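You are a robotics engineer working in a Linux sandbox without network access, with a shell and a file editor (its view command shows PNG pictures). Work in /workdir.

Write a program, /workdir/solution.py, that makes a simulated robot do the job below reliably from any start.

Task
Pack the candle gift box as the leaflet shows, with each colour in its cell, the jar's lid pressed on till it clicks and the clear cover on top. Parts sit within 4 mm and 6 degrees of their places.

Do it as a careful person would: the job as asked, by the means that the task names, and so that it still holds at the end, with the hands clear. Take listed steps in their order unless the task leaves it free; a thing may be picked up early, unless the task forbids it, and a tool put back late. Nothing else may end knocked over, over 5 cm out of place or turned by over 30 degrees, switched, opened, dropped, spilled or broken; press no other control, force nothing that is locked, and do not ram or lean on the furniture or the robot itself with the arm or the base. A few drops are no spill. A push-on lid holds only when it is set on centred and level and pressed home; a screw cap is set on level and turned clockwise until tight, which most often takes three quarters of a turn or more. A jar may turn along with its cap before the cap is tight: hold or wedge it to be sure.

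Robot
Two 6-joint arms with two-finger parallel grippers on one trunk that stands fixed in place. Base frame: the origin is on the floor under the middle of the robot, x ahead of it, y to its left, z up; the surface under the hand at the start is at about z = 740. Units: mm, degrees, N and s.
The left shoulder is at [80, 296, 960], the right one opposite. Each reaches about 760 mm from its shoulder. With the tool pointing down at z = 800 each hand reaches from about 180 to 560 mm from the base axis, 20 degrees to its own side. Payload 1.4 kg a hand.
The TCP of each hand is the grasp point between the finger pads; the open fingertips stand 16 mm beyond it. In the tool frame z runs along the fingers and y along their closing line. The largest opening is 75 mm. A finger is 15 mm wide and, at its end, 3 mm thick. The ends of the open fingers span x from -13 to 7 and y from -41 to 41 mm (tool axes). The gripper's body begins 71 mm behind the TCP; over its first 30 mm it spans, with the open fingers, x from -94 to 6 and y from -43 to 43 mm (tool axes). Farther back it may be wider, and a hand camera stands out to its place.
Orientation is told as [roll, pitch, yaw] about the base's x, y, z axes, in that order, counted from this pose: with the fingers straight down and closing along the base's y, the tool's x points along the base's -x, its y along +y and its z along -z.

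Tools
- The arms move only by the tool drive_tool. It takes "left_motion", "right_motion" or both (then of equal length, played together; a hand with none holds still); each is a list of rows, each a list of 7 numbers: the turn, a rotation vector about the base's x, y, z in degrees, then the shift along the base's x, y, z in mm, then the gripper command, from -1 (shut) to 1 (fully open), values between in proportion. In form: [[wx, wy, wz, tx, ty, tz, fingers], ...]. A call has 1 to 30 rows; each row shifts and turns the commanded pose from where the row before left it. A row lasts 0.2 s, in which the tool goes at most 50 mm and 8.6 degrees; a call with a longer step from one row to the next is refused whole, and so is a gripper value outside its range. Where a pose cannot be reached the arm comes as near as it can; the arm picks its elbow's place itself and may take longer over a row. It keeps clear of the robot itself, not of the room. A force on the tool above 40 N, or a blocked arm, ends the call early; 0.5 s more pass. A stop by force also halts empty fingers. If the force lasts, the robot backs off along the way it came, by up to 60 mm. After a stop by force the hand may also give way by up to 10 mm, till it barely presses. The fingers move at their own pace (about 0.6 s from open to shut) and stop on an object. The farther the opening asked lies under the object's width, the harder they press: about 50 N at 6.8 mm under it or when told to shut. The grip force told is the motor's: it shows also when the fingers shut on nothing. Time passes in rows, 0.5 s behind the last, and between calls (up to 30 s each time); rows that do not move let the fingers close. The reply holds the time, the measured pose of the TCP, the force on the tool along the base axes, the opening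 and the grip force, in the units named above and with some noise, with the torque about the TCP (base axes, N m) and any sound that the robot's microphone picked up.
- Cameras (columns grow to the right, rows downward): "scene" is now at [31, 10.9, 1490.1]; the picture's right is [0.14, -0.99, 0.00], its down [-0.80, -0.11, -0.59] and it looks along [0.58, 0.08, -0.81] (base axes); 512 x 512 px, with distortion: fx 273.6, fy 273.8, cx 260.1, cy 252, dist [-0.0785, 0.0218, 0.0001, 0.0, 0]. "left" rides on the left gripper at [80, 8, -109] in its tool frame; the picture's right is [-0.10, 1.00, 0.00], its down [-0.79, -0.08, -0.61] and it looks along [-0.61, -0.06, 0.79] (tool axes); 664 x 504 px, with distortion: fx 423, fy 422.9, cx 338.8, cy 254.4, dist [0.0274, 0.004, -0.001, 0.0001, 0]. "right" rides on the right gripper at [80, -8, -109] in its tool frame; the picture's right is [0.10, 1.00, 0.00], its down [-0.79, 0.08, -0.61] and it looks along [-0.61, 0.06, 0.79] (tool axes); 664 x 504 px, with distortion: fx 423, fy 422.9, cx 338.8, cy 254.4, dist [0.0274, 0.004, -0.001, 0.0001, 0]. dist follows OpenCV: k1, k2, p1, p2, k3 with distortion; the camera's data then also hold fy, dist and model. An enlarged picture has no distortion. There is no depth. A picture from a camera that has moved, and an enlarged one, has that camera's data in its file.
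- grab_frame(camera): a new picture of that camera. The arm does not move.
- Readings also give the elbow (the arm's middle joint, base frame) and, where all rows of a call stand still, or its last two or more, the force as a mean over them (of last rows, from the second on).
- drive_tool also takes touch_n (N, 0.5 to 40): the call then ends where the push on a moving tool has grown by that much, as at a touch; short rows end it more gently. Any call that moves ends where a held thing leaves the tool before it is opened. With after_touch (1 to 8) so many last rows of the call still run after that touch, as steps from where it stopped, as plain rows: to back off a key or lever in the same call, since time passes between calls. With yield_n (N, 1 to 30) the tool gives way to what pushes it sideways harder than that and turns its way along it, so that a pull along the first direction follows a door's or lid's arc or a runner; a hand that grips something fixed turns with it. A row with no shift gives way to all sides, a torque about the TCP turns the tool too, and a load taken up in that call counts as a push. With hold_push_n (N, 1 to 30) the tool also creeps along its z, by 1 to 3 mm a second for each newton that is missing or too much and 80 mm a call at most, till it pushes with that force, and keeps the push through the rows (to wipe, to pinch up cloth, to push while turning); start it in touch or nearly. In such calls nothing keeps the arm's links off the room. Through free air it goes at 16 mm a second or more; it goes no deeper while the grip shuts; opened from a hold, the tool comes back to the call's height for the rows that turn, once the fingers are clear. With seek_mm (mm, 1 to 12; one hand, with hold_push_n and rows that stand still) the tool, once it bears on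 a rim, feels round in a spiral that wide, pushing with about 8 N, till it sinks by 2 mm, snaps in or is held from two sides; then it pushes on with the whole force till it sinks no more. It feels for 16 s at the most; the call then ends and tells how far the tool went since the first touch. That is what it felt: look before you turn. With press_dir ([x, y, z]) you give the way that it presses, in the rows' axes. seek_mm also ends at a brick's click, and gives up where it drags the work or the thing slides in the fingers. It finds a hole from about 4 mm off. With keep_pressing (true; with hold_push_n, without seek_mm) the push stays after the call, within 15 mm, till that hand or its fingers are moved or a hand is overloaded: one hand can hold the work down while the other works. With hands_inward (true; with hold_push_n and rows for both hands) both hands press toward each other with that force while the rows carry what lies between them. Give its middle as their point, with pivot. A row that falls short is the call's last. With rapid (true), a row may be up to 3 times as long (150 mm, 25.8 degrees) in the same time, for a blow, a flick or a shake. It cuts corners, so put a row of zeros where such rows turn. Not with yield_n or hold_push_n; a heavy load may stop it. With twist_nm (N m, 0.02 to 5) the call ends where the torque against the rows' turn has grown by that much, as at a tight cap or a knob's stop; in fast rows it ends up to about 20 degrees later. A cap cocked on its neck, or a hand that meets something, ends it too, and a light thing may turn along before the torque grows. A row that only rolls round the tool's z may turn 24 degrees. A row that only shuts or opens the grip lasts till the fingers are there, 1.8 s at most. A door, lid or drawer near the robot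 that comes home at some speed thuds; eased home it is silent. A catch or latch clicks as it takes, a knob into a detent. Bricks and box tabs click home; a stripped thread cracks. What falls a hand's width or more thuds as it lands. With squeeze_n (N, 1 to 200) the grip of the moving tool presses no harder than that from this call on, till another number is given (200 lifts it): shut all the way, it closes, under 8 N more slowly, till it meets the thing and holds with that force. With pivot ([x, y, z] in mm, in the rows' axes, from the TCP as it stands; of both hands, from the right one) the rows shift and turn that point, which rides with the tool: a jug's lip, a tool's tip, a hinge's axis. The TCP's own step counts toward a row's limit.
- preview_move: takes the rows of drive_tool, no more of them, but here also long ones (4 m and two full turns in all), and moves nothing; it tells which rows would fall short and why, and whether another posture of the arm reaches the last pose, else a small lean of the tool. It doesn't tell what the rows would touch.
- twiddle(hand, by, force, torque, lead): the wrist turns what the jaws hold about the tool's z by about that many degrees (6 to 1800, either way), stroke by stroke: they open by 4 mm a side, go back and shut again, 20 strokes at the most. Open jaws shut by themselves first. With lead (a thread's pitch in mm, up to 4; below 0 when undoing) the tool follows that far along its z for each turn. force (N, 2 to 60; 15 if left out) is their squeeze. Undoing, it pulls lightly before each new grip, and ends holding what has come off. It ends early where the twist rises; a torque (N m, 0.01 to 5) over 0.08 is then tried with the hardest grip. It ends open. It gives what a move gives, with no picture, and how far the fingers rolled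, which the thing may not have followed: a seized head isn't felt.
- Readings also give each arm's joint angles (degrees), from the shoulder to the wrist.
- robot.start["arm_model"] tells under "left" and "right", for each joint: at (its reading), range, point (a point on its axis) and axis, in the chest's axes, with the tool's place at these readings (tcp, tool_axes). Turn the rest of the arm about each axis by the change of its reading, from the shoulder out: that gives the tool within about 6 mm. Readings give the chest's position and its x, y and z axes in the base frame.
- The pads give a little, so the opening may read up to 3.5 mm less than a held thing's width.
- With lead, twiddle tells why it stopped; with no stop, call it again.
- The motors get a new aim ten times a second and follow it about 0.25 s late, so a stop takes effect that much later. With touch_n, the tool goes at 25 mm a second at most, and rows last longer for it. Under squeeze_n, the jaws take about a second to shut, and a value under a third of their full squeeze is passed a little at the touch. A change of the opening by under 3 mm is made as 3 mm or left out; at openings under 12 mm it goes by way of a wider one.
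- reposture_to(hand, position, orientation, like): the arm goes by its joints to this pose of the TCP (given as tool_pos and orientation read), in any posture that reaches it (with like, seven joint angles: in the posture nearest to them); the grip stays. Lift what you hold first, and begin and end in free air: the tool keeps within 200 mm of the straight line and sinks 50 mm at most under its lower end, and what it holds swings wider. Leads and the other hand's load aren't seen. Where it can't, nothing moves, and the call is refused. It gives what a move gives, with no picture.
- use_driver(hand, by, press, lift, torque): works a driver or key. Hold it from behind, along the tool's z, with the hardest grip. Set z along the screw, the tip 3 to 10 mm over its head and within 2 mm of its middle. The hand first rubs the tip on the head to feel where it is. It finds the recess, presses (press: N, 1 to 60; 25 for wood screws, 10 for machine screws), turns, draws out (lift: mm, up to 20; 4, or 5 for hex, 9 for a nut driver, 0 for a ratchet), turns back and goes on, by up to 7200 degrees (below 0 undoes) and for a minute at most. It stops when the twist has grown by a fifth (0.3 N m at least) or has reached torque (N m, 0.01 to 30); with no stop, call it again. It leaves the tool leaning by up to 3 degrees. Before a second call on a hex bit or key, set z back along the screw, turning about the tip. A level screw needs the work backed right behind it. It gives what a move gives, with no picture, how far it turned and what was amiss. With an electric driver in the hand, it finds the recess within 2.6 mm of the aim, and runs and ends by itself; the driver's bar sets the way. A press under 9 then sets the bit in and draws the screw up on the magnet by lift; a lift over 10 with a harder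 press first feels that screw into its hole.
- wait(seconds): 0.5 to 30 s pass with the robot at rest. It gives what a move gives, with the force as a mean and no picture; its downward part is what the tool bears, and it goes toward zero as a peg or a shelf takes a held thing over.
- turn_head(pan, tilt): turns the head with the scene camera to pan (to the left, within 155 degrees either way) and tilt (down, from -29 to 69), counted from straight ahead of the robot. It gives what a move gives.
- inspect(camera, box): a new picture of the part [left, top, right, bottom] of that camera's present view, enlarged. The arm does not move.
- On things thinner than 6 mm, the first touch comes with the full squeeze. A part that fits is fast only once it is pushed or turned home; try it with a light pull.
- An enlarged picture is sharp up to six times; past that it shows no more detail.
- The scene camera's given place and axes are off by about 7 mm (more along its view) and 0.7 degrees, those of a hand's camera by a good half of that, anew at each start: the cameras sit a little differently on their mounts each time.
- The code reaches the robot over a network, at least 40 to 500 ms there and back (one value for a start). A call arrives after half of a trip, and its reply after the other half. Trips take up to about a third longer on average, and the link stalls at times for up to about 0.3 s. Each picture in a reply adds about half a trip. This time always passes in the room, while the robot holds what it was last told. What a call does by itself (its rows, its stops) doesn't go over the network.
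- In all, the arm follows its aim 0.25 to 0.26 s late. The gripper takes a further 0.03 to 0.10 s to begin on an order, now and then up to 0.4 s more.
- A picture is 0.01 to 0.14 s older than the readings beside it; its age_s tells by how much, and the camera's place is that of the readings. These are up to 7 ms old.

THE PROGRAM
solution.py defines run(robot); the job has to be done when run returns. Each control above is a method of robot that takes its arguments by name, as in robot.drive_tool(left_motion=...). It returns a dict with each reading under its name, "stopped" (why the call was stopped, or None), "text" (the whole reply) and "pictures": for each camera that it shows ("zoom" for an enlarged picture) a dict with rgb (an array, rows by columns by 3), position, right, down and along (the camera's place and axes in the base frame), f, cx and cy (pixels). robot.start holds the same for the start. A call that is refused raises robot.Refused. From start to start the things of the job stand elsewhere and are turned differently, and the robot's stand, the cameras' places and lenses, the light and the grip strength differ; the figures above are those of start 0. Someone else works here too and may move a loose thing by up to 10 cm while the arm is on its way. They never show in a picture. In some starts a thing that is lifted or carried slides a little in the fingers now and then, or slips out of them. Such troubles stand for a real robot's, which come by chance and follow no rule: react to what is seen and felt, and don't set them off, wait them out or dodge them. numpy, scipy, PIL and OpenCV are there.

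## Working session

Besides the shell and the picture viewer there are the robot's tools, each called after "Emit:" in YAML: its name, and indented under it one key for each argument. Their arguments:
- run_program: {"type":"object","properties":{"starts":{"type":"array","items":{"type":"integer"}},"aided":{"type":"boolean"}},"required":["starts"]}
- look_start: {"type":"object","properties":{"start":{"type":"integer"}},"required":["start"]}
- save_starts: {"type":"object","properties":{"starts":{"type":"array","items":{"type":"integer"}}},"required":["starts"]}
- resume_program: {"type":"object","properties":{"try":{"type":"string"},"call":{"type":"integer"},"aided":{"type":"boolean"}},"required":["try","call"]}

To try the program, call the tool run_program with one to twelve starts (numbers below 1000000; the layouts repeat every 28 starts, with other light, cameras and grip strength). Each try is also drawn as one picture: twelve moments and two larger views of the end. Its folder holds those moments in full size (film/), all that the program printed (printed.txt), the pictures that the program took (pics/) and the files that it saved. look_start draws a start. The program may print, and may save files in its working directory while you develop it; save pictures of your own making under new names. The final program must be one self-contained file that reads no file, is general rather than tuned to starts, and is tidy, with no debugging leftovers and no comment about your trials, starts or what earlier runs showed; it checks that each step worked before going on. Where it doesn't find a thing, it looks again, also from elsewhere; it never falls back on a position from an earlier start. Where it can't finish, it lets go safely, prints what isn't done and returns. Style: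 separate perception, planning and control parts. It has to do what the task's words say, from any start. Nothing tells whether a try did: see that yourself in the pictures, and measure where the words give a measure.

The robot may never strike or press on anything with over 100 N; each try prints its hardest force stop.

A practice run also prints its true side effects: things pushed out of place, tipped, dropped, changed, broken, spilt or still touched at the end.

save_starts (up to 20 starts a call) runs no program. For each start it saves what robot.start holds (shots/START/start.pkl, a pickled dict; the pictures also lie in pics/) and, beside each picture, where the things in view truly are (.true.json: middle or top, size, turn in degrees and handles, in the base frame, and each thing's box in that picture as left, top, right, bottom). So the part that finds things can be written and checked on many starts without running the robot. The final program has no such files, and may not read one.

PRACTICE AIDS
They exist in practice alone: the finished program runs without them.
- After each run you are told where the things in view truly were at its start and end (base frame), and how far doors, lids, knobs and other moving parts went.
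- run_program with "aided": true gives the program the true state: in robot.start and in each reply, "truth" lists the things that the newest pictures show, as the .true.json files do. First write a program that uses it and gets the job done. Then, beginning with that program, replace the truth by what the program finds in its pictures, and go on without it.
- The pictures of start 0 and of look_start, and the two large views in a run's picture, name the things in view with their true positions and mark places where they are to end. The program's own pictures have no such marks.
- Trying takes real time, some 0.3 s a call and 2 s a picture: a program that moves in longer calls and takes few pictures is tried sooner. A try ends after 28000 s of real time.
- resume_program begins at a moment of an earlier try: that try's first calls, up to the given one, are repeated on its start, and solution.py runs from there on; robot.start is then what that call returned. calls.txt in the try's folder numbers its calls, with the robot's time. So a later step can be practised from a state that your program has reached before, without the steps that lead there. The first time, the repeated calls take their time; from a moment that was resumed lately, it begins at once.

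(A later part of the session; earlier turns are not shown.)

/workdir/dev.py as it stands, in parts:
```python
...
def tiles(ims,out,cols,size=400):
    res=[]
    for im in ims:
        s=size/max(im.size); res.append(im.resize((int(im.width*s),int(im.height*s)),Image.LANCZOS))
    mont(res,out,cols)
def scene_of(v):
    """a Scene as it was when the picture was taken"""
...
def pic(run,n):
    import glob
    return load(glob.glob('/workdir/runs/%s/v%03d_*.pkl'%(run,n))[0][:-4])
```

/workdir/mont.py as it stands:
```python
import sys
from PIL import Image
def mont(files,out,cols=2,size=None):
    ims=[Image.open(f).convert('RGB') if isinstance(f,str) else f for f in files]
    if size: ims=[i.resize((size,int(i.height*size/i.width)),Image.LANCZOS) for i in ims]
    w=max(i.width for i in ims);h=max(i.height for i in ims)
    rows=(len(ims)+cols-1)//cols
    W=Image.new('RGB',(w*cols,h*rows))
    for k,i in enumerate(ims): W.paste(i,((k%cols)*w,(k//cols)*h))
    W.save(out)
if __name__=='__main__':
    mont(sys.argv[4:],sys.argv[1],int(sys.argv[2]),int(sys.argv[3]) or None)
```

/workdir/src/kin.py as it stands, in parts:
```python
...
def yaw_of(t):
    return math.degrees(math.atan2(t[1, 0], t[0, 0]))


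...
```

View /tmp/m.png

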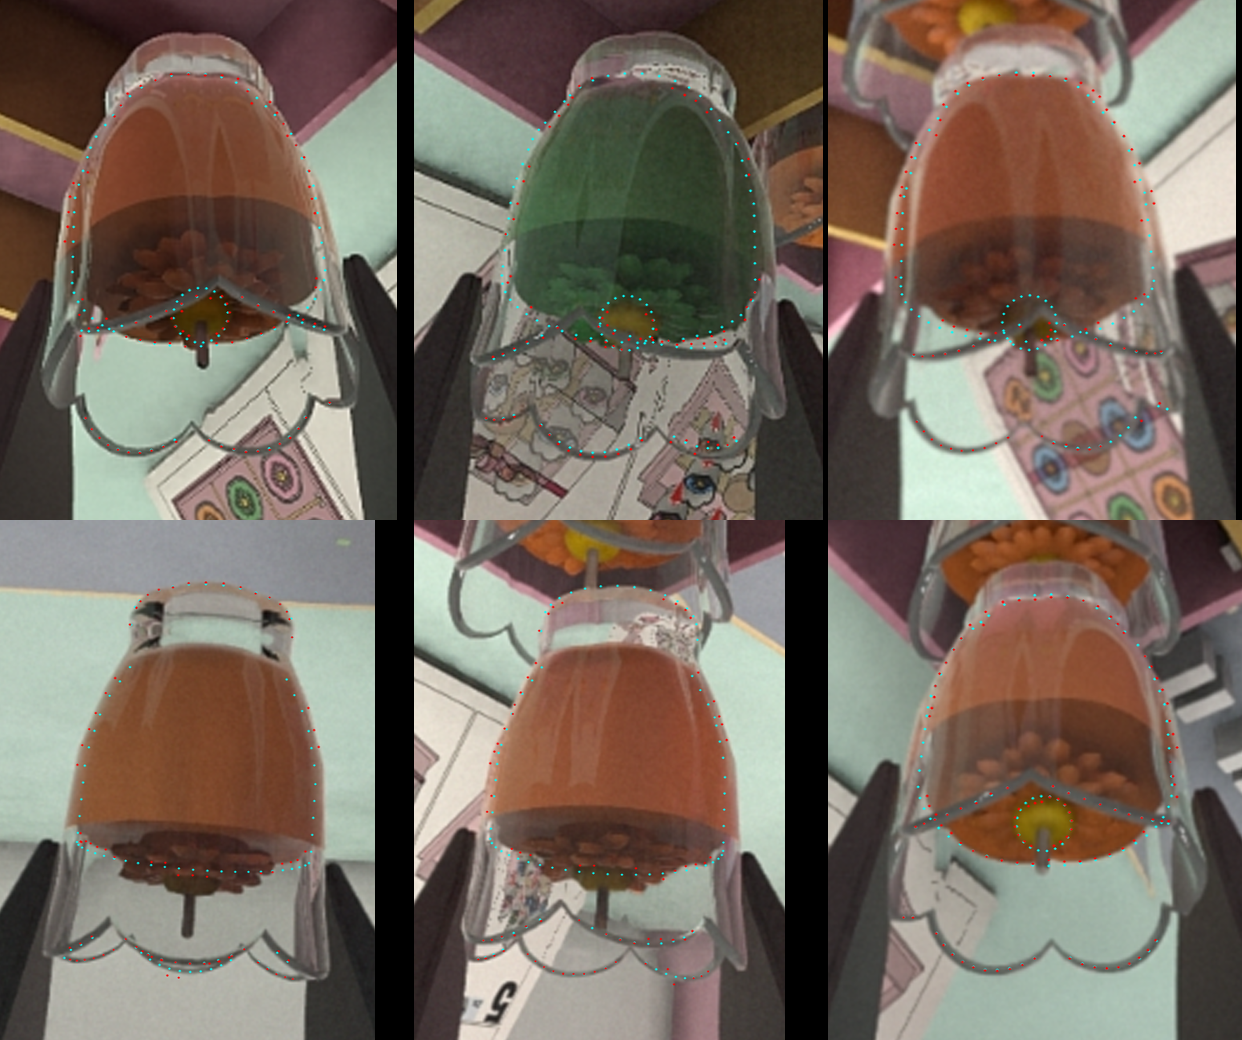

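```bash
cd /workdir; python3 - <<'E'
import sys; sys.path.insert(0,'/workdir')
from dev import *
v=pic('020_start5',157); sc=scene_of(v)
for t in v.meta['truth']:
    print({k:(np.round(x,1).tolist() if isinstance(x,(list,tuple)) else x) for k,x in t.items() if k not in ('box','boxes','handles')})
print(sc.box[:3,3],yaw_of(sc.box))
E
grep -E "LEG|lower|closed|press" runs/020_start5/log.txt | awk '/jar/{f=1} f' | cut -c1-130; cat src/ctl.py
```

```text
{'name': 'short card divider', 'centre': [401.0, 64.0, 771.0], 'size': [172.0, 3.0, 34.0], 'yaw': -90.0, 'tilt': 0, 'foot_top_z': [754.0, 788.0]}
{'name': 'short card divider', 'centre': [463.0, 64.0, 771.0], 'size': [172.0, 3.0, 34.0], 'yaw': -90.0, 'tilt': 0, 'foot_top_z': [754.0, 788.0]}
{'name': 'long card divider', 'centre': [432.0, 35.0, 771.0], 'size': [184.0, 3.0, 34.0], 'yaw': 0.0, 'tilt': 180, 'foot_top_z': [754.0, 788.0]}
{'name': 'long card divider', 'centre': [432.0, 93.0, 771.0], 'size': [184.0, 3.0, 34.0], 'yaw': 0.0, 'tilt': 180, 'foot_top_z': [754.0, 788.0]}
{'name': 'pink tulip gift candle', 'centre': [370.0, 125.0, 781.0], 'size': [44.0, 44.0, 54.0], 'yaw': 89.0, 'tilt': 0, 'foot_top_z': [754.0, 808.0]}
{'name': 'pink tulip gift candle', 'centre': [494.0, 7.0, 781.0], 'size': [44.0, 44.0, 54.0], 'yaw': 90.0, 'tilt': 0, 'foot_top_z': [754.0, 808.0]}
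{'name': 'green tulip gift candle', 'centre': [493.0, 64.0, 781.0], 'size': [44.0, 44.0, 54.0], 'yaw': 149.0, 'tilt': 0, 'foot_top_z': [754.0, 808.0]}
{'name': 'green tulip gift candle', 'centre': [370.0, 64.0, 781.0], 'size': [44.0, 44.0, 54.0], 'yaw': 149.0, 'tilt': 0, 'foot_top_z': [754.0, 808.0]}
{'name': 'orange tulip gift candle', 'centre': [369.0, 10.0, 781.0], 'size': [44.0, 44.0, 54.0], 'yaw': 30.0, 'tilt': 0, 'foot_top_z': [754.0, 808.0]}
{'name': 'orange tulip gift candle', 'centre': [495.0, 120.0, 781.0], 'size': [44.0, 44.0, 54.0], 'yaw': 30.0, 'tilt': 0, 'foot_top_z': [754.0, 808.0]}
{'name': 'blue tulip gift candle', 'centre': [433.0, 7.0, 781.0], 'size': [44.0, 44.0, 54.0], 'yaw': -150.0, 'tilt': 0, 'foot_top_z': [754.0, 808.0]}
{'name': 'blue tulip gift candle', 'centre': [432.0, 123.0, 781.0], 'size': [44.0, 44.0, 54.0], 'yaw': -30.0, 'tilt': 0, 'foot_top_z': [754.0, 808.0]}
{'name': 'white jar candle', 'centre': [430.0, 64.0, 778.0], 'size': [46.0, 46.0, 48.0], 'yaw': -43.0, 'tilt': 0, 'foot_top_z': [754.0, 802.0]}
{'name': 'clear box cover', 'centre': [358.0, 432.0, 794.0], 'size': [188.0, 200.0, 90.0], 'yaw': 169.0, 'tilt': 0, 'foot_top_z': [749.0, 839.0]}
{'name': 'wooden jar lid', 'centre': [430.0, 64.0, 804.0], 'size': [46.0, 46.0, 16.0], 'yaw': 54.0, 'tilt': 0, 'foot_top_z': [796.0, 812.0]}
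[432.92  72.57 749.  ] -0.5507103620279103
LEG 72 jar right cost 15 [ 460.85 -107.12  773.02] -> [432.69  72.4  754.  ] [ 0.37  0.21 -0.91]
   lower -1 [ 0.39 -0.43  0.07  2.31  1.58 -1.28] [-0.2 -1.3  0. ]
LEG 360 lid right cost 55 [ 226.72 -191.23  756.64] -> [ 286.26 -111.36  749.  ] [ 0.07 -0.09 -0.99]
LEG 372 lid right cost 54 [ 226.35 -195.27  751.76] -> [ 337.35 -291.62  749.  ] [ 0.02 -0.17 -0.98]
   lower -3 [-0.11 -0.31 -0.09  2.07 -1.21 -3.36] [-1.2  1.1  2. ]
LEG 409 lid right cost 13 [ 338.98 -289.54  757.05] -> [431.11  70.83 796.  ] [ 0.31 -0.   -0.95]
   lower 7.5 [-0.22  0.29 -0.06 -0.74 -1.43 -1.54] [-2.1 -2.3 -0.2]
   lower 1 [-0.01  0.01 -0.06  0.03  0.16 -0.84] [-3.2 -3.4 -0.6]
   press 9 [428.57  67.38 821.46] [-2.5 -2.7  6.7] 
   press 13 [428.32  66.81 819.78] [ 0.4  0.3 12.4] heard: snap
   closed [ 0.04 -0.03 -0.    2.37  2.81 -1.13]
   lower -1 [ 0.28 -0.33  0.04  2.44  1.54 -2.09] [2.8 1.9 3. ]
      closed jar [-0.53 -0.9   5.07] tilt 0.2 yaw -50.1 share 0.61
LEG 316 orange tulip left cost 16 [ 226.61 -103.2   766.98] -> [495.37 129.99 754.  ] [ 0.02 -0.17 -0.98]
   lower -1 [ 0.13  0.32  0.12 -1.12  1.79 -3.65] [-4.5  2.2 -0.9]
LEG 522 green tulip left cost 11 [371.6  -68.92 775.98] -> [494.83  71.99 754.  ] [ 0.26 -0.17 -0.95]
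   lower -1 [-0.01  0.13  0.22 -0.73  0.42 -1.11] [ 2.  -0.7 -0.2]
LEG 470 pink tulip right cost 12 [ 432.8  -242.77  776.  ] -> [494.29  13.99 754.  ] [ 0.34  0.25 -0.91]
   lower -1 [ 0.08  0.15  0.02 -0.15 -0.16 -1.96] [ 2.8  1.8 -0.5]
LEG 613 blue tulip right cost 13 [ 508.63 -276.19  775.97] -> [433.4  130.57 754.  ] [ 0.51  0.1  -0.86]
   lower -1 [-0.17  0.16  0.09  0.34  0.1  -3.36] [-1.7 -2.3 -0.5]
LEG 660 blue tulip right cost 11 [ 319.04 -194.43  775.99] -> [432.3   14.57 754.  ] [ 0.15  0.27 -0.95]
   lower -1 [-0.25  0.32  0.15 -0.84 -0.97 -2.03] [-2.2 -0.7 -0.7]
LEG 570 pink tulip left cost 10 [256.9   28.61 776.03] -> [371.41 131.15 754.  ] [ 0.05 -0.17 -0.98]
   lower -1 [ 0.12  0.15  0.03  0.71 -0.02 -1.61] [-2.3  1.2  2.4]
LEG 700 green tulip right cost 48 [ 292.83 -394.71  759.93] -> [ 457.35 -292.23  749.  ] [-0.06  0.65 -0.76]
   lower -3 [-0.02 -0.34  0.02  1.68 -0.64 -2.3 ] [-3.2  0.2  2.2]
LEG 784 green tulip right cost 8 [ 454.66 -290.44  775.96] -> [370.89  73.14 754.  ] [ 0.3   0.06 -0.95]
   lower -1 [-0.19  0.05  0.24  0.01  0.54 -1.42] [-1.5 -2.4  0.6]
LEG 829 orange tulip right cost 63 [ 469.87 -398.13  757.27] -> [ 457.35 -292.23  749.  ] [-0.01  0.49 -0.87]
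   lower -3 [-0.    0.45 -0.16 -1.5  -0.25 -2.74] [-2.8 -0.6  2.4]
LEG 873 orange tulip right cost 7 [ 457.94 -290.46  775.98] -> [370.36  15.17 754.  ] [ 0.17  0.03 -0.98]
   lower -1 [-0.18  0.11 -0.09  0.14 -1.46 -1.91] [-1.6 -2.1 -0.7]
LEG 743 cover left cost 6 [361.36 441.69 785.  ] -> [432.92  72.56 753.  ] [ 0.17 -0.03 -0.98]
   lower 26 [-0.02 -0.04 -0.03  0.34  0.22 -0.1 ] [ 0.1  0.7 -0.5]
   lower 12 [ 0.01  0.08 -0.02  0.22  0.27 -1.41] [-4.5  2.  -1.6]
   lower -1 [ 0.01 -0.01  0.02 -0.02  0.28 -3.06] [0.1 0.4 0.1]
from plan import *
from close import *

# ---------------------------------------------------------------- control: the arm's soft joints

# The robot takes a row's turn and shift in steps of this size.
ROW_GRAIN = np.array([0.01] * 3 + [0.1] * 3)
STIFFNESS = np.array([80.0, 80.0, 80.0, 20.0, 10.0, 10.0])


class Trouble(Exception):
    """A step did not go as planned; the scene has to be looked at anew."""


class Lag:
    """Kalman filter for how far the joints stay behind their aims.

    State: the mass at the hand that the motors do not allow for, a bias of each joint, and its friction band.
    """

    BAND = np.array([0.4, 1.2, 0.78, 0.62, 0.6, 0.56])
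    UNLOADED, LOADED = np.array([[1, 0.41, 1, 0.85, 1, 1], [0, 0.2, 0, 0.13, 0, 0]])
    SCATTER = np.array([0.12, 0.25, 0.35, 0.25, 0.13, 0.13])
    # A short kick of the aim moves a joint by a share of what lies beyond so many friction bands.
    KICK_FROM, KICK_SHARE = np.array([[1.6, 1.7, 2.0, 1.2, 1.25, 1.1], [0.33, 0.6, 0.5, 0.42, 0.3, 0.32]])

    def __init__(self, hand):
        self.hand = hand
        self.x = np.r_[0.08, np.zeros(6), self.BAND]
        self.cov = np.diag(np.r_[0.08, np.full(6, 0.08), 0.15 * self.BAND] ** 2)

    def per_newton(self, q):
        """The degrees by which each joint has to be aimed higher for a newton that weighs on the hand."""
        tools = forward(self.hand, np.asarray(q)[..., None, :] + 0.05 * np.vstack([np.zeros(6), np.eye(6)]))
        height = tools[..., 2, 3]
        return np.degrees(np.degrees(height[..., 1:] - height[..., :1]) / 50 / STIFFNESS)

    def terms(self, q, sense):
        weight = 9.81 * self.per_newton(q)
        band = sense * (self.UNLOADED + self.LOADED * np.abs(weight))
        return np.concatenate([weight[..., None], np.ones_like(weight)[..., None] * np.eye(6), band[..., None] * np.eye(6)], -1)

    def aims(self, q, sense=0.0):
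        """The aims at which the joints rest at q, or arrive there moving in that sense."""
        return q + self.terms(q, sense) @ self.x

    def kick(self, q, step, boost):
        return self.aims(q, np.sign(step) * (self.KICK_FROM + boost)) + step / self.KICK_SHARE

    def learn(self, q, aim, sense):
        self.cov += np.diag(np.r_[0.004, np.full(6, 0.01), 0.01 * self.BAND] ** 2)
        for j, row in zip(np.flatnonzero(sense), self.terms(q, sense)[sense != 0]):
            variance = row @ self.cov @ row + self.SCATTER[j] ** 2
            gain = self.cov @ row / variance
            self.x += gain * np.clip(aim[j] - q[j] - row @ self.x, *np.array([-2, 2]) * math.sqrt(variance))
            self.cov -= np.outer(gain, row @ self.cov)

    def take_on(self, mass):
        self.x[0] += mass
        self.cov[0, 0] += (0.3 * mass) ** 2


class Arm:
    """Drives one arm along paths of joint readings, making up for its joints' lag."""

    FINE = [0, 3, 4, 5]

    def __init__(self, robot, hand):
        self.robot, self.hand = robot, hand
        self.tracker, self.lag = HandTracker(hand), Lag(hand)
        self.q = None
        self.fingers = 1.0
        self.load = None
        self.sounds = ""
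        self.read(robot.start)
        self.aim, self.command = self.q.copy(), forward(hand, self.q)

    def read(self, reply):
        h = self.hand
        told = told_pose(reply[h + "_tool_pos"], reply[h + "_orientation"])
        q = np.delete(np.array(reply[h + "_joint angles"], float), 2)
        weight = np.array([20.0] * 3 + [10.0] * 3)
        slopes = pose_slopes(lambda at: forward(h, at), q) * weight[:, None]
        q += np.linalg.solve(slopes.T @ slopes + 100 * np.eye(6), slopes.T @ (gap(told, forward(h, q)) * weight))
        if self.q is not None:
            self.tracker.moved(np.abs(q - self.q).sum())
        self.q, self.reply = q, reply
        self.opening = float(reply[h + "_grip_width"])
        self.force = np.array(reply[h + "_contact_force"], float)  # DEV
        self.sounds += "".join(line for line in reply["text"].lower().splitlines() if line.startswith("heard"))

    @property
    def tool(self):
        return self.tracker.tool(self.q)

    def play(self, aims, **options):
        """Sends joint aims as rows of the tool's motion."""
        aims = np.clip(np.atleast_2d(aims), JOINT_LOW + 0.3, JOINT_HIGH - 0.3)
        rows = []
        for target in forward(self.hand, aims):
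            step = gap(target, self.command)
            for left in range(max(1, math.ceil(max(norm(step[:3]) / 8.4, norm(step[3:]) / 49))), 0, -1):
                row = np.round(gap(target, self.command) / left / ROW_GRAIN) * ROW_GRAIN
                self.command = nudged(self.command, row)
                rows.append(row.tolist() + [self.fingers])
        for first in range(0, len(rows), 30):
            self.read(self.robot.drive_tool(**{self.hand + "_motion": rows[first:first + 30]}, **options))
            stopped = self.reply["stopped"]
            if stopped or "out of reach" in self.reply["text"]:
                log("STOP", stopped, [l for l in self.reply["text"].splitlines() if "reach" in l], aims[-1])
                self.reset_aim()
                if stopped or first + 30 < len(rows):
                    raise Trouble("the %s hand was stopped: %s" % (self.hand, stopped or "out of reach"))
                return
        self.aim = aims[-1]

    def reset_aim(self):
        """Sets the robot's aim to where the arm is, so that it is known again."""
        self.aim = np.clip(self.lag.aims(self.q), JOINT_LOW + 1, JOINT_HIGH - 1)
        tool = forward(self.hand, self.aim)
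        angles = Rotation.from_matrix(tool[:3, :3] @ TOOL_DOWN).as_euler("xyz", degrees=True).round(1)
        self.command = told_pose(tool[:3, 3].round(1), angles)
        try:
            self.read(self.robot.reposture_to(hand=self.hand, position=self.command[:3, 3].tolist(), orientation=angles.tolist(),
                                              like=np.insert(self.aim, 2, 0).tolist()))
        except self.robot.Refused as refusal:
            log("REFUSED reposture", refusal)
            self.lag.cov[1:7, 1:7] += np.diag(Lag.BAND ** 2)

    def follow(self, path, pace=30.0, free=True):
        """Goes through the path at pace mm a row and leaves the joints at rest; free: nothing is touched."""
        path = np.vstack([self.q, path])
        poses = forward(self.hand, path)
        steps = np.array([gap(b, a) for a, b in zip(poses, poses[1:])])
        length = np.r_[0, np.cumsum(np.max([np.linalg.norm(steps[:, 3:], axis=1), 4.5 * np.linalg.norm(steps[:, :3], axis=1),
                                            3.5 * np.abs(np.diff(path, axis=0)).max(1)], 0))]
        count = math.ceil(length[-1] / pace + 1e-6)
        speeds = np.r_[0.4, 0.8, np.ones(count - 2), 0.6, 0.25] if count > 2 else np.ones(count)
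        marks = np.cumsum(speeds) / speeds.sum() * length[-1]
        points = np.stack([np.interp(marks, length, path[:, j]) for j in range(6)], 1)
        change = np.diff(np.vstack([self.q, points]), axis=0)
        sense = np.sign(change) * (np.abs(change) > 0.01) * (np.abs(change).sum(0) > 0.08)
        aims = self.lag.aims(points, sense)
        self.play(np.vstack([aims, aims[-1], aims[-1], self.lag.aims(points[-1])]))
        if free and norm(self.aim - self.lag.aims(points[-1])) < 1e-6:
            self.lag.learn(self.q, aims[-1], sense[-1] * (change[-4:].sum(0) * sense[-1] > 0.8))

    def line(self, target, spacing=8.0):
        """The readings along a straight way to a true pose."""
        now = self.tool
        step = gap(target, now)
        count = max(1, math.ceil(max(norm(step[3:]), 4 * norm(step[:3])) / spacing))
        path, room = self.tracker.solve([nudged(now, step * (i + 1) / count) for i in range(count)])
        if room[-1] < -4:
            raise Trouble("the %s hand cannot reach its aim" % self.hand)
        return np.clip(path, JOINT_LOW + 1, JOINT_HIGH - 1)

    def go(self, target, pace=12.0, free=True):
        self.follow(self.line(target), pace, free)

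    def miss(self, target, at):
        return gap(target @ pose(None, at), self.tool @ pose(None, at))

    def settle(self, target, tolerance, at=(0.0, 0.0, 0.0), tries=8, free=True):
        """Brings the tool's point `at` within the tolerance (turn, shift; base axes) of its target.

        The shoulder and elbow slip in jumps, so the finer joints do the work wherever they can.
        """
        tolerance, boost = np.asarray(tolerance, float), np.zeros(6)
        for tried in range(tries + 1):
            miss = self.miss(target, at) / tolerance
            if np.abs(miss).max() <= 1 or tried == tries:
                break
            slopes = pose_slopes(lambda q: self.tracker.tool(q) @ pose(None, at), self.q) / tolerance[:, None]
            for joints in (self.FINE, self.FINE + [1], list(range(6))):
                step = np.zeros(6)
                part = slopes[:, joints]
                step[joints] = np.linalg.solve(part.T @ part + 0.02 * np.eye(len(joints)), part.T @ miss)
                if np.abs(miss - slopes @ step).max() < 0.7:
                    break
            step[np.abs(slopes * step).max(0) < 0.3] = 0
            before = self.q
            if np.abs(step).max() > 0.9:
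                self.follow(before + step / max(1.0, np.abs(step).max() / 6), 8.0, free)
            else:
                self.play([self.lag.kick(before, step, boost), self.lag.aims(before + step)])
                boost += 0.8 * np.clip(np.abs(step) - np.sign(step) * (self.q - before), -0.3, 0.3) / Lag.BAND
            log("        step", step, self.q - before, miss)
        log("      settle", tried, miss * tolerance)
        return bool(np.abs(miss).max() <= 1)

    def grip(self, opening, squeeze=None, rows=2):
        """Sets the fingers' opening (0 shuts them) with the arm at rest."""
        self.fingers = float(np.clip(2 * opening / FULL_OPENING - 1, -1, 1))
        options = {} if squeeze is None else {"squeeze_n": squeeze}
        self.play([self.aim] * rows, **options)

    @property
    def clicked(self):
        return "snap" in self.sounds or "click" in self.sounds

    def press(self, forces):
        """Pushes straight down with each force in turn, by aiming beyond the soft joints; ends at a click."""
        rest, per_newton = self.lag.aims(self.q), self.lag.per_newton(self.q)
        with contextlib.suppress(Trouble):
            for force in itertools.takewhile(lambda _: not self.clicked, forces):
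                aim = rest - force * per_newton
                self.play([(self.aim + aim) / 2, aim, aim, aim])
                log("   press", force, self.tool[:3, 3], self.force, self.sounds)
            rest = self.lag.aims(self.q)
            self.play([(self.aim + rest) / 2, rest, rest])

    def look(self):
        """A picture of the hand's camera with the fingers blocked out."""
        view = take_picture(self.robot, self.hand)
        view.camera = self.tracker.camera(self.q)
        self.tracker.block_hand(view, self.opening)
        return view
```

```bash
cd /workdir; grep -n -E "long divider \[" runs/020_start1/log.txt | cut -c1-130 | tail -12; echo; grep -n -E "LEG|TROUBLE|STOP|ends|lower|short divider \[" runs/020_start12/log.txt | cut -c1-170 | head -70
```

```text
7:      long divider [ -0.19 131.24  -0.34] tilt 0.2 yaw 0.1 share 0.91
8:      long divider [ -0.25 164.3   -0.46] tilt 0.2 yaw 0.1 share 0.83
178:      long divider [ -0.34 -29.35   4.96] tilt 0.1 yaw -0.2 share 0.91
221:      long divider [-0.29 29.93  4.97] tilt 0.1 yaw 0.3 share 0.89
383:      long divider [-1.97 28.84 12.98] tilt 5.7 yaw -1.5 share 0.90

5:      short divider [ -0.12 197.31   0.51] tilt 0.1 yaw -0.0 share 0.83
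6:      short divider [  0.09 230.28   0.62] tilt 0.1 yaw 0.0 share 0.86
40:LEG 40 short divider left cost 48 [526.75 161.   766.51] -> [558.72 -36.19 754.  ] [ 0.76  0.   -0.65]
61:   lower 35 [ 0.06  0.57 -0.04 -1.97  0.07 -4.66] [-5.3  0.  -0.5]
65:   lower 34 [ 0.13 -0.42 -0.06  0.62  2.05  4.12] [ 6.5 -1.5 -1.1]
66:   lower 28 [ 0.72  0.08  0.29  0.26  2.79 -4.35] [-4.8  1.1 -0.6]
70:   ends -1 34.747492691919184
71:TROUBLE the short divider does not go into its place
91:   lower 35 [ 0.5   0.3   0.12 -0.49  1.75 -6.18] [0.8 0.4 0.4]
96:   lower 34 [ 0.17  0.27  0.15 -0.1   1.36 -0.81] [ 5.  -1.2 -0.5]
97:   lower 28 [ 0.77  0.42  0.33 -0.69  2.5  -5.93] [-3.7  1.5 -0.2]
101:   ends -1 35.823571295168776
102:TROUBLE the short divider does not go into its place
120:   lower 35 [ 0.5  -0.38  0.19  2.67  1.64 -2.01] [ 1.7 -0.1 -0.5]
123:   lower 34 [ 0.08 -0.   -0.04 -0.14  1.31 -0.57] [-2.1  0.  -0.9]
124:   lower 28 [ 0.79  0.36  0.26 -1.25  1.17 -6.63] [-6.7  0.7 -0.9]
128:   ends -1 36.7616891153787
129:TROUBLE the short divider does not go into its place
146:   lower -3 [  0.85   3.    -0.47 -11.91   2.57 -20.4 ] [-3.5  1.7  7.9]
152:      short divider [  0.09 195.89  -0.39] tilt 0.1 yaw 0.2 share 0.65
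153:LEG 224 short divider left cost 48 [526.71 159.86 765.61] -> [558.69 -35.83 754.  ] [ 0.75  0.01 -0.66]
167:TROUBLE the short divider has shifted in the fingers
174:   lower -3 [ 0.74  1.48 -0.12 -6.32  2.89 -7.24] [0.9 0.2 0.5]
179:      short divider [  1.51 186.99   4.11] tilt 1.1 yaw 0.2 share 0.81
180:LEG 62 short divider right cost 49 [528.26 150.69 770.1 ] -> [558.71 -35.83 754.  ] [ 0.75  0.02 -0.66]
204:   lower 35 [-0.2   0.35 -0.33 -0.05 -1.29 -2.77] [-0.3  0.4 -0.7]
206:   lower 34 [-0.06 -0.09 -0.28  1.   -0.79 -0.12] [ 0.   0.  -0.3]
207:   lower 28 [-0.74 -0.13  0.    0.64 -1.34 -3.87] [-4.2 -0.6 -0.5]
211:   ends -1 33.29115233894349
214:   lower 17 [-0.59  0.15  0.07 -0.17 -1.46 -8.16] [ 1.  -0.4  0.5]
217:TROUBLE the box is not where it was
240:   lower 35 [-0.    0.62  0.04 -1.02 -0.1  -1.87] [-4.1 -0.4 -0.6]
242:   lower 34 [-0.35  0.49 -0.33 -0.18 -1.49 -3.81] [-5.4 -0.4  0. ]
243:   lower 28 [-0.82 -0.14 -0.03  0.73 -1.87 -3.49] [-1.7 -0.4  1. ]
246:TROUBLE the box is not where it was
264:   lower 35 [-0.2   0.52  0.05 -1.46 -0.08 -1.52] [-2.3 -0.7 -0.4]
266:   lower 34 [-0.13  0.4   0.09 -1.84 -0.85 -2.13] [1.3 0.1 0.1]
267:   lower 28 [-0.76 -0.23 -0.03  0.18 -1.42 -4.24] [2.4 0.2 0. ]
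271:   ends -1 34.01811218420486
274:   lower 17 [-0.52 -0.08  0.01 -0.57 -0.78 -3.41] [2.6 0.1 0.4]
275:   lower -1.5 [-0.51 -0.27 -0.02  0.52 -0.5  -3.01] [-0.5 -0.8  1.2]
278:TROUBLE the box is not where it was
283:      short divider [  0.58 230.81   0.8 ] tilt 0.2 yaw 0.3 share 0.90
306:   lower -3 [ -0.6    1.51   0.42  -4.52  -2.08 -17.42] [-2.1 -2.6  2. ]
311:      short divider [  1.22 194.01   2.96] tilt 0.9 yaw 0.7 share 0.64
312:TROUBLE the parts do not stay in their places
```

```bash
cd /workdir; cat src/plan.py
```

```text
from scene import *

# ---------------------------------------------------------------- planning: room to move

PARK = np.array([-24.0, -22.0, 80.0, 64.0, 95.0, 3.0])
FAR = 40.0


class Block:
    def __init__(self, frame, low, high):
        low, high = np.asarray(low, float), np.asarray(high, float)
        middle = frame @ pose(None, (low + high) / 2)
        self.back, self.half = inv(middle), (high - low) / 2
        self.middle, self.extent = middle[:3, 3], np.abs(middle[:3, :3]) @ self.half

    def excess(self, local):
        return np.abs(local) - self.half

    def distance(self, points):
        over = self.excess(apply(self.back, points))
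        return np.sqrt((np.maximum(over, 0) ** 2).sum(-1)) + np.minimum(over.max(-1), 0)


class Drum(Block):
    """A round thing that widens evenly from its foot to its top."""

    def __init__(self, frame, foot, top, height):
        super().__init__(frame, (-top, -top, 0), (top, top, height))
        self.foot, self.top = foot, top

    def excess(self, local):
        radius = np.interp(local[..., 2], [-self.half[2], self.half[2]], [self.foot, self.top])
        return np.stack([np.hypot(local[..., 0], local[..., 1]) - radius, np.abs(local[..., 2]) - self.half[2]], -1)


def solids_of(part, place=None):
    place = part.pose if place is None else place
    if part.kind in ROUND:
        return [Drum(place, 17 if part.kind == "tulip" else 23, part.size[0], part.size[2])]
    body = [Block(place, part.size * (-1, -1, 0), part.size)]
    return body + [Block(place, (-37, -10, 72), (37, 10, KNOT_TOP))] * (part.kind == "cover")


def obstacles_in(scene, skip=None):
    """The furniture, the robot's trunk and shelf, and all parts but one."""
    base = np.eye(4)
    found = [Block(base, (150, -900, 700), (1200, 900, TABLE_Z)), Block(base, (-100, -100, 0), (85, 100, 1500)),
             Block(base, (-100, -460, 820), (160, 460, 885)),
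             Block(scene.board, (*-BOARD_HALF, TABLE_Z - BOARD_Z), (*BOARD_HALF, 0)),
             Block(scene.board, (-500, 650, -10), (600, 700, 700)),
             Block(scene.leaflet, (-8, -LEAFLET_HALF, -30), (LEAFLET_HEIGHT, LEAFLET_HALF, 4))]
    found += [Block(scene.board, (x - 5, 96, 0), (x + 5, 215, 13)) for x in (-30, 100)]
    found += [Block(scene.box, *block) for block in box_blocks()]
    return found + [solid for part in scene.parts if part is not skip for solid in solids_of(part)]


def shell_points(low, high, spacing):
    """Points on the faces of a block."""
    axes = [np.linspace(a, b, max(2, math.ceil((b - a) / spacing) + 1)) for a, b in zip(low, high)]
    grid = np.stack(np.meshgrid(*axes), -1).reshape(-1, 3)
    return grid[((grid == low) | (grid == high)).any(1)]


def skin_of(part):
    """Points on a part, in its own frame."""
    if part.kind in ROUND:
        return np.vstack([part.corners(), [0, 0, 0]])
    return shell_points(part.size * (-1, -1, 0), part.size, 12 if part.kind in CARDS else 24)


def finger_hull(opening):
    """Points (x, y, z, padding) on the fingers, in the tool frame."""
    levels = [-55.0, -41.0, -28.0, -15.0, -3.0, 6.0, FINGER_TIP]
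    rows = []
    for z in (FINGER_TIP, 11, 6, 1, -4, -10, -16, -24, -32, -42, -55):
        back = np.interp(z, levels, [-68, -57, -45, -33, -20.6, -13.6, -4.5])
        thick = np.interp(z, levels, [24, 20, 14, 8.6, 6, 4.4, 3])
        for x in np.linspace(back, FINGER_FRONT, 3 if z > 0 else 4):
            rows += [[x, sign * (opening / 2 + y), z, 0] for sign in (1, -1) for y in (0, thick)]
    return np.array(rows, float)


def body_hull():
    """The same for the gripper's body, the wrist and the camera on its stalk."""
    rows = [[*point, 7] for point in shell_points((-92, -46, -100), (4, 46, -70), 24) if point[2] > -80 or point[0] % 96 == 4]
    rows += [[-44, 0, -130, 52], [-44, 0, -170, 52]] + [[x, 0, -128, 16] for x in (20, 40, 60)]
    return np.array(rows + [[87, y, -118, 25] for y in (-8, 8)], float)


def hand_hull(opening, load=()):
    return np.vstack([finger_hull(opening), body_hull()] + [[*point, 0] for point in load])


def clearance(tools, hull, obstacles):
    """The least distance between the hull at each pose and any obstacle, up to FAR."""
    tools = np.asarray(tools).reshape(-1, 4, 4)
    points = (hull[:, :3] @ tools[:, :3, :3].transpose(0, 2, 1) + tools[:, None, :3, 3]).reshape(-1, 3)
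    pads = np.tile(hull[:, 3], len(tools))
    least, reach = np.full(len(points), FAR), pads + FAR
    x, y, z = np.ascontiguousarray(points.T)
    for obstacle in obstacles if len(tools) else ():
        near = np.flatnonzero(z - reach < obstacle.middle[2] + obstacle.extent[2])
        for axis, values in enumerate((x, y)):
            near = near[np.abs(values[near] - obstacle.middle[axis]) - reach[near] < obstacle.extent[axis]]
        least[near] = np.minimum(least[near], obstacle.distance(points[near]) - pads[near])
    return least.reshape(len(tools), len(hull)).min(1)


def raised(tracker, q, height, inward=0.0):
    """Readings that put the tool higher and nearer to the shoulder, as far as the joints allow."""
    tool = tracker.tool(q)
    back = unit((arm_root(tracker.hand) - tool[:3, 3]) * [1, 1, 0])
    lifted = tracker.solve(shifted(tool, UP * height + back * inward))[0]
    return np.clip(lifted, JOINT_LOW + 2, JOINT_HIGH - 2) if height or inward else q


def route(tracker, start, goal, hull, obstacles):
    """A path of readings over the obstacles, and how far it falls short of the wanted room."""
    ends = tracker.tool(np.array([start, goal]))
    room = clearance(ends, hull, obstacles)
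    level = ends[:, 2, 3].max()
    best = None
    for height, inward in ((None, 0), (0, 0), (25, 0), (50, 0), (80, 0), (120, 20), (120, 80), (180, 60)):
        stops = [start, goal]
        if height is not None:
            stops[1:1] = [raised(tracker, q, level + height - t[2, 3], inward) for q, t in zip(stops, ends)]
        path = np.vstack([np.linspace(a, b, 2 + int(np.abs(b - a).max() / 2))[1:] for a, b in zip(stops, stops[1:])])
        tools = tracker.tool(path)
        away = np.array([[norm(g[3:]) + 2 * norm(g[:3]) for g in (gap(t, end) for end in ends)] for t in tools])
        wanted = np.minimum((room - 1 + 0.25 * away).min(1), 28)
        lack = float((wanted - clearance(tools, hull, obstacles)).max())
        if best is None or lack < best[1] - 1:
            best = path, lack
        if lack <= 0:
            break
    return best


# ---------------------------------------------------------------- planning: grasps and transfers

# How deep the fingers reach, what they read on the part, their squeeze, their openings to let go and
# to approach, the height from which the part is brought down, and roughly its mass.
Grip = namedtuple("Grip", "depth width squeeze release approach hover mass")
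GRIPS = {"short": Grip(15, 2.2, 200, 14, 22, 48, 0.01), "long": Grip(15, 2.2, 200, 14, 22, 48, 0.01),
         "jar": Grip(15, 45.6, 40, 55, 70, 46, 0.1), "lid": Grip(7.5, 45, 200, 55, 70, 32, 0.01),
         "closed jar": Grip(20, 45.6, 40, 55, 70, 46, 0.11), "tulip": Grip(17, 42, 35, 53, 68, 46, 0.08), "cover": Grip(13, 19.2, 200, 33, 45, 66, 0.06)}
# One pick and place: the tool's pose at the pick, and the part's pose at the end.
Leg = namedtuple("Leg", "cost hand part pick drop")
EXTRA_LEG, NEVER = 22.0, 1e4
PAD = np.array([[x, 0, z] for z in np.linspace(-20, FINGER_TIP, 37)
                for x in np.linspace(np.interp(z, [-28, -15, -3, 6, FINGER_TIP], [-45, -33, -20.6, -13.6, -4.5]), FINGER_FRONT, 9)])


def top_grasp(lean, top, depth):
    """The tool pose at which the pads reach that deep below a point, centred on it."""
    rot = tool_rot(0, lean)
    pad = PAD @ rot.T
    low = pad[:, 2].min()
    return pose(rot, np.subtract(top, [pad[pad[:, 2] < low + depth, 0].mean(), 0, low + depth]))


def turns_of(part):
    """The turns about its axis after which a part looks the same."""
    return np.array([pose(axis_rot(2, yaw)) for yaw in range(0, 360, 10 if part.kind in ROUND else 180)])


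def grasps_of(part, lying=False):
    """Tool poses in the part's frame, by variant and by turn about the part's axis, and each variant's cost."""
    depth, top = GRIPS[part.kind].depth, KNOT_TOP if part.kind == "cover" else part.size[2]
    leans = (-55, -48, -40, -30, -20, -10, 0, 10, 18, 25, 31, 37, 43, 49, 55)
    offsets = (-64, -48, -14, 0, 14, 48, 64) if part.kind == "short" else range(-60, 61, 15) if part.kind == "long" else (0,)
    variants = [(top_grasp(lean, (offset, 0, top), depth), 0.08 * abs(offset) + lean ** 2 / (100 if part.kind == "lid" else 250))
                for lean in leans for offset in offsets]
    if lying:
        rots = [tool_rot(0, sign * lean) for sign in (1, -1) for lean in (65, 75, 85, 95, 105, 115, 122, 128, 133, 138)]
        variants = [(pose(rot, UP * height - rot @ (0, 0, 9)), (38 - height) / 2) for rot in rots for height in (38, 28)]
    return np.array([turns_of(part) @ grasp for grasp, _ in variants]), np.array([cost for _, cost in variants])


def phase_of(part, place):
    """The turn about a tilted round part's axis that brings its y axis level."""
    return math.degrees(math.atan2(place[2, 1], place[2, 0])) if part.kind in ROUND and tilt_of(place) > 3 else 0.0


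class Planner:
    """Chooses hand, grasp and, where one pick is not enough, a spot to set a part down on the way."""

    def __init__(self, scene, trackers, part):
        self.scene, self.trackers, self.part = scene, trackers, part
        self.obstacles = obstacles_in(scene, part)
        self.grasps, self.extra = grasps_of(part)
        self.opening = GRIPS[part.kind].release + 2
        self.tables, self.least_room = {}, 1.0

    def costs(self, hand, place, rough=False):
        """What each grasp costs with the part at this place; rough costs leave the obstacles out."""
        key = hand, place.tobytes(), rough, len(self.grasps)
        if key in self.tables:
            return self.tables[key]
        tools = place @ self.grasps
        if rough:
            q, room = self.trackers[hand].solve(tools)
            above = tools.copy()
            above[..., 2, 3] += GRIPS[self.part.kind].hover
            room = np.minimum(room, self.trackers[hand].solve(above)[1] + 2)
            sideways = np.degrees(np.arcsin(np.abs(tools[..., 2, 1])))
            cost = 30 * np.exp(-np.maximum(room, 0) / 8) + 0.02 * np.abs(q[..., 5]) + 0.05 * np.abs(q[..., 4] - 90) + 0.5 * sideways
            cost = cost + self.extra[:, None] + NEVER * ((room < self.least_room + 2) | (tools[..., 2, 2] > -0.45) | (sideways > 20))
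        else:
            cost = self.costs(hand, place, True).copy()
            able = cost < NEVER
            fingers = clearance(tools[able], finger_hull(self.opening), self.obstacles)
            body = clearance(tools[able], body_hull(), self.obstacles + solids_of(self.part, place))
            cost[able] += 25 * np.exp(-np.maximum(fingers, 0) / 3) + 25 * np.exp(-np.maximum(body, 0) / 7)
            cost[able] += NEVER * (np.minimum(fingers, body) < self.least_room)
        self.tables[key] = cost
        return cost

    def leg(self, start, end, rough=False, lobes=False, turn=True):
        """The cheapest single pick that takes the part from one pose to another, or to its like."""
        spin = pose(axis_rot(2, phase_of(self.part, start)))
        count = self.grasps.shape[1]
        apart = np.subtract.outer(np.arange(count), np.arange(count))
        pairing = 10.0 * lobes * (apart % 6 != 0) + NEVER * (not turn) * (apart != 0)
        best = None
        for hand in self.trackers:
            if self.costs(hand, start @ spin, True).min() + self.costs(hand, end @ spin, True).min() > NEVER:
                continue
            total = self.costs(hand, start @ spin, rough)[:, :, None] + self.costs(hand, end @ spin, rough)[:, None] + pairing
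            v, i, j = np.unravel_index(total.argmin(), total.shape)
            if total[v, i, j] < (best.cost if best else NEVER):
                pick = start @ spin @ self.grasps[v, i]
                best = Leg(total[v, i, j], hand, self.part, pick, end @ spin @ self.grasps[v, j] @ inv(pick) @ start)
        return best

    def holding(self, held):
        """Plans from now on with the one grasp that the hand has, at each turn of the part about its axis."""
        self.grasps, self.extra, self.tables = (turns_of(self.part) @ inv(held))[None], np.zeros(1), {}
        self.least_room = -2.5

    def allows(self, held, place):
        self.holding(held)
        return all(self.costs(hand, place)[0, 0] < NEVER for hand in self.trackers)

    def put_down(self, hand, held, places):
        """The best pose at any of these places for a part that is already in the hand, or None."""
        self.holding(held)
        options = [(cost, place @ turn) for place in places for cost, turn in zip(self.costs(hand, place)[0], turns_of(self.part))]
        cost, place = min(options, key=lambda option: option[0], default=(NEVER, None))
        return place if cost < NEVER else None

    def spots(self):
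        """Free places on the board where the part can stand."""
        if self.part.kind in CARDS:
            return []
        if self.part.kind == "cover":
            places = [pose(axis_rot(2, yaw), (x, y, 0)) for x in (-30, 20) for y in (-300, -250, 325) for yaw in range(0, 180, 30)]
        else:
            places = [pose(None, (x, y, 0)) for x in (-112, -60, 0, 60) for y in range(-390, 400, 30)]
        places = np.array([self.scene.board @ place for place in places])
        hull = np.array([[*point, 0] for point in skin_of(self.part)])
        above = [o for o in self.obstacles if o.middle[2] + o.extent[2] > BOARD_Z + 1]
        free = clearance(places, hull, above) > (8 if self.part.kind == "cover" else 16)
        held_up = [min(self.scene.board_depth(p)[0] for p in apply(place, self.part.corners())) > 0 for place in places]
        return list(places[free & held_up])

    def by_way_of(self, spots, cost_on, turn=True, count=10):
        """The best first leg to one of the spots; cost_on(spot, rough) is the cost from there on."""
        def trip(spot, rough):
            first = self.leg(self.part.pose, spot, rough, turn=turn)
            if first is None:
                return Leg(NEVER, *[None] * 4)
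            return first._replace(cost=first.cost + EXTRA_LEG + cost_on(spot, rough) + 0.01 * norm((spot - self.part.pose)[:3, 3]))

        best = None
        for tried, (bound, i) in enumerate(sorted((trip(spot, True).cost, i) for i, spot in enumerate(spots))):
            if bound >= (best.cost if best else NEVER) or tried >= (count if best else 6 * count):
                break
            leg = trip(spots[i], False)
            best = leg if leg.cost < (best.cost if best else NEVER) else best
        return best

    def towards(self, goal):
        """The next leg on the part's way to its goal, or None."""
        def cost_of(leg):
            return leg.cost if leg else NEVER

        part = self.part
        if tilt_of(part.pose) > 45:
            return self.by_way_of(self.spots(), lambda spot, rough: 0.0) or self.turn_lying()
        direct = None
        if part.kind != "lid" or tilt_of(part.pose) < 3 and self.scene.board_depth(part.middle)[0] > 0:
            direct = self.leg(part.pose, goal, lobes=part.kind == "tulip")
        if direct and direct.cost < EXTRA_LEG + 25:
            return direct
        detour = self.by_way_of(self.spots(), lambda spot, rough: min(cost_of(self.leg(spot, goal, rough)), 500))
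        return min(direct, detour, key=cost_of)

    def turn_lying(self):
        """A leg that lays a toppled part down again with a heading from which it can be stood up."""
        part, upright = self.part, Planner(self.scene, self.trackers, self.part)
        stands = self.spots()[::3]
        self.grasps, self.extra = grasps_of(part, lying=True)
        height = part.pose[2, 3] - self.scene.ground(part.middle) + BOARD_Z
        spots = []
        for stand in stands:
            for turn in axis_rot(2, np.arange(0, 360, 30)) @ part.pose[:3, :3]:
                spots.append(pose(turn, [*(stand[:2, 3] - turn[:2, 2] * part.size[2] / 2), height]))

        def cost_on(spot, rough):
            legs = [upright.leg(spot, stand, rough) for stand in stands[::3]]
            return min([leg.cost for leg in legs if leg] + [NEVER])
        return self.by_way_of(spots, cost_on, turn=False)
```

```bash
cd /workdir; sed -n 40,72p runs/020_start12/log.txt | grep -v "^        step" | cut -c1-170; sed -n 180,218p runs/020_start12/log.txt | grep -v "^        step"| cut -c1-170; python3 - <<'E'
import sys; sys.path.insert(0,'/workdir')
from dev import *
import os
fs=sorted(f for f in os.listdir('runs/020_start12') if f.endswith('png') and ('short' in f))
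print(fs[:14])
ims=[]
for n in (19,20,21,22):
    v=pic('020_start12',n); ims.append(Image.fromarray(v.rgb))
    for t in v.meta['truth']:
        if 'short' in t['name'] or 'gift box' in t['name']: print(n,{k:x for k,x in t.items() if k not in ('box','boxes','handles')})
tiles(ims,'/tmp/m.png',2,700)
E
```

```text
LEG 40 short divider left cost 48 [526.75 161.   766.51] -> [558.72 -36.19 754.  ] [ 0.76  0.   -0.65]
   travel left lack -6.3 40
   learn v015 True blur 9.1 score 479 share 0.55 surprise 4.5 [-0.23  0.03 -0.33  1.63 -0.24 -1.21]
   sight v015 short divider score 123 share 0.70 surprise 0.5 [ 0.13  0.26  0.17 -0.07  0.17 -0.78]
      settle 1 [-0.03  0.63  0.04 -0.45  1.26  0.2 ]
   learn v016 True blur 5.1 score 294 share 0.35 surprise 1.1 [-0.05 -0.04 -0.03  0.05  0.35 -0.2 ]
   sight v016 short divider score 105 share 0.50 surprise 0.1 [-0.02 -0.03  0.11 -0.09  0.15  0.16]
      settle 1 [-0.04  0.01  0.14 -0.33  0.11 -1.11]
   gripped 2.2 [-0.08  0.03  0.1  -0.32  0.2  -1.21]
   rise [ 0.09  0.26  0.04 -0.7   0.67 49.67]
   travel left lack -1.0 70
   box v018 score 364 share 0.73 [ 0.01 -0.15 -0.08]
   learn v017 True blur 6.5 score 185 share 0.67 surprise 1.3 [-0.03  0.08  0.19 -0.08  1.11 -0.18]
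   load v017 v018 score 207 share 0.89 surprise 1.8 [ 0.18 -0.11  0.18  0.72  0.04  0.02  0.    0.01 -0.03 -0.36  0.12 -0.09]
      settle 0 [-0.27 -0.2  -0.02  1.1  -0.24  3.14]
   box v020 score 359 share 0.74 [-0. -0.  0.]
   learn v019 True blur 5.0 score 205 share 0.57 surprise 0.8 [-0.08 -0.06  0.03  0.15 -0.32  1.01]
   load v019 v020 score 216 share 0.92 surprise 0.5 [-0.05  0.04  0.05 -0.6   0.04 -0.28 -0.   -0.01 -0.02 -0.1   0.    0.14]
      settle 0 [-0.23 -0.04 -0.04  0.46  0.33  1.04]
   lower 35 [ 0.06  0.57 -0.04 -1.97  0.07 -4.66] [-5.3  0.  -0.5]
      settle 2 [ 0.05 -0.4  -0.   -0.21 -1.58  1.74]
   lower 34 [ 0.13 -0.42 -0.06  0.62  2.05  4.12] [ 6.5 -1.5 -1.1]
   lower 28 [ 0.72  0.08  0.29  0.26  2.79 -4.35] [-4.8  1.1 -0.6]
   box v022 score 357 share 0.73 [0.03 0.   0.13]
   learn v021 True blur 5.3 score 196 share 0.57 surprise 5.9 [-0.08 -0.06  0.28  0.83  2.01  0.79]
   load v021 v022 score 207 share 0.91 surprise 0.2 [-0.03 -0.04  0.05 -0.13  0.01 -0.17 -0.   -0.   -0.03 -0.16  0.03  0.05]
   ends -1 34.747492691919184
TROUBLE the short divider does not go into its place
   rise [ 0.46  1.34 -0.02 -2.39  0.79 26.15]
LEG 62 short divider right cost 49 [528.26 150.69 770.1 ] -> [558.71 -35.83 754.  ] [ 0.75  0.02 -0.66]
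   travel right lack -5.5 44
   learn v059 True blur 9.1 score 434 share 0.54 surprise 4.9 [-0.22  0.15  0.41 -1.03 -0.03 -1.04]
   sight v059 short divider score 103 share 0.95 surprise 1.8 [-0.03  0.25 -0.07 -0.57  0.92 -2.39]
      settle 0 [-0.12 -0.1   0.09 -0.63  0.07 -1.45]
   learn v060 True blur 5.7 score 321 share 0.40 surprise 4.0 [-0.04  0.15  0.2   0.74  0.28 -0.2 ]
   sight v060 short divider score 89 share 0.67 surprise 0.2 [-0.04  0.03  0.04  0.12  0.04 -0.4 ]
      settle 2 [ 0.27 -0.29 -0.11  0.04  0.52  0.77]
   gripped 2.2 [ 0.26 -0.29 -0.03 -0.48  0.92  0.66]
   rise [-0.68  0.44 -0.15 -0.85 -2.29 45.14]
   travel right lack -1.0 81
   box v062 score 385 share 0.75 [-0.   -0.14 -0.1 ]
   learn v061 True blur 5.7 score 379 share 0.41 surprise 2.4 [-0.03  0.1  -0.2   0.5  -0.82 -0.25]
   load v061 v062 score 214 share 0.93 surprise 10.2 [ 0.02 -0.41 -0.05 -1.74  0.04  2.36  0.01  0.    0.03 -0.38  0.63 -0.15]
      settle 1 [-0.63 -0.12 -0.2   1.01 -1.23 -0.35]
   box v064 score 364 share 0.74 [ 0.01 -0.01  0.01]
   learn v063 True blur 4.1 score 351 share 0.37 surprise 0.2 [-0.02 -0.02  0.03  0.05  0.26  0.22]
   load v063 v064 score 209 share 0.90 surprise 1.4 [ 0.04  0.15  0.02 -0.64  0.04  0.63  0.    0.01  0.01 -0.36  0.14 -0.11]
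      settle 2 [-0.21 -0.03  0.08 -0.29 -0.05  0.01]
   lower 35 [-0.2   0.35 -0.33 -0.05 -1.29 -2.77] [-0.3  0.4 -0.7]
      settle 0 [-0.2   0.35 -0.33 -0.05 -1.29 -2.77]
   lower 34 [-0.06 -0.09 -0.28  1.   -0.79 -0.12] [ 0.   0.  -0.3]
   lower 28 [-0.74 -0.13  0.    0.64 -1.34 -3.87] [-4.2 -0.6 -0.5]
   box v066 score 369 share 0.73 [-0.05  0.03 -0.22]
   learn v065 True blur 4.2 score 323 share 0.36 surprise 0.5 [ 0.03 -0.02 -0.07  0.23 -0.34  0.1 ]
   load v065 v066 score 207 share 0.90 surprise 0.5 [ 0.06 -0.06 -0.02  0.24  0.01 -0.03  0.   -0.   -0.   -0.29 -0.05 -0.02]
   ends -1 33.29115233894349
      settle 1 [-0.37  0.29 -0.15 -0.05 -1.11 -2.15]
   lower 17 [-0.59  0.15  0.07 -0.17 -1.46 -8.16] [ 1.  -0.4  0.5]
   box v068 score 365 share 0.74 [0.02 0.11 0.22]
   learn v067 False blur 2.7 score 283 share 0.32 surprise 0.3 [-0.02 -0.01 -0.02  0.09 -0.11  0.31]
TROUBLE the box is not where it was
   rise [-0.06  0.46  0.05 -0.84 -0.38 48.09]
['v015_l_short_pick.png', 'v016_l_short_pick.png', 'v017_l_short_place.png', 'v018_sz_short_place.png', 'v019_l_short_place.png', 'v020_sz_short_place.png', 'v021_l_short_place.png', 'v022_sz_short_place.png', 'v026_l_short_again.png', 'v027_sz_short_again.png', 'v028_l_short_again.png', 'v029_sz_short_again.png', 'v030_l_short_again.png', 'v031_sz_short_again.png']
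19 {'name': 'short card divider', 'centre': [533.0, 195.0, 766.0], 'size': [172.0, 3.0, 34.0], 'yaw': 0.0, 'tilt': 0, 'foot_top_z': [749.0, 783.0]}
19 {'name': 'short card divider', 'centre': [564.0, -37.0, 815.0], 'size': [172.0, 3.0, 34.0], 'yaw': -90.0, 'tilt': 4, 'foot_top_z': [793.0, 838.0]}
19 {'name': 'shallow pink gift box', 'centre': [533.0, -35.0, 768.0], 'size': [192.0, 204.0, 39.0], 'yaw': -90.0, 'tilt': 0, 'foot_top_z': [749.0, 788.0]}
20 {'name': 'short card divider', 'centre': [533.0, 195.0, 766.0], 'size': [172.0, 3.0, 34.0], 'yaw': 0.0, 'tilt': 0, 'foot_top_z': [749.0, 783.0]}
20 {'name': 'short card divider', 'centre': [564.0, -37.0, 815.0], 'size': [172.0, 3.0, 34.0], 'yaw': -90.0, 'tilt': 4, 'foot_top_z': [793.0, 838.0]}
20 {'name': 'shallow pink gift box', 'centre': [533.0, -35.0, 768.0], 'size': [192.0, 204.0, 39.0], 'yaw': -90.0, 'tilt': 0, 'foot_top_z': [749.0, 788.0]}
21 {'name': 'short card divider', 'centre': [533.0, 195.0, 766.0], 'size': [172.0, 3.0, 34.0], 'yaw': 0.0, 'tilt': 0, 'foot_top_z': [749.0, 783.0]}
21 {'name': 'short card divider', 'centre': [566.0, -34.0, 804.0], 'size': [172.0, 3.0, 34.0], 'yaw': -90.0, 'tilt': 1, 'foot_top_z': [786.0, 822.0]}
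21 {'name': 'shallow pink gift box', 'centre': [533.0, -35.0, 768.0], 'size': [192.0, 204.0, 39.0], 'yaw': -90.0, 'tilt': 0, 'foot_top_z': [749.0, 788.0]}
22 {'name': 'short card divider', 'centre': [533.0, 195.0, 766.0], 'size': [172.0, 3.0, 34.0], 'yaw': 0.0, 'tilt': 0, 'foot_top_z': [749.0, 783.0]}
22 {'name': 'short card divider', 'centre': [566.0, -34.0, 804.0], 'size': [172.0, 3.0, 34.0], 'yaw': -90.0, 'tilt': 1, 'foot_top_z': [786.0, 822.0]}
22 {'name': 'shallow pink gift box', 'centre': [533.0, -35.0, 768.0], 'size': [192.0, 204.0, 39.0], 'yaw': -90.0, 'tilt': 0, 'foot_top_z': [749.0, 788.0]}
```

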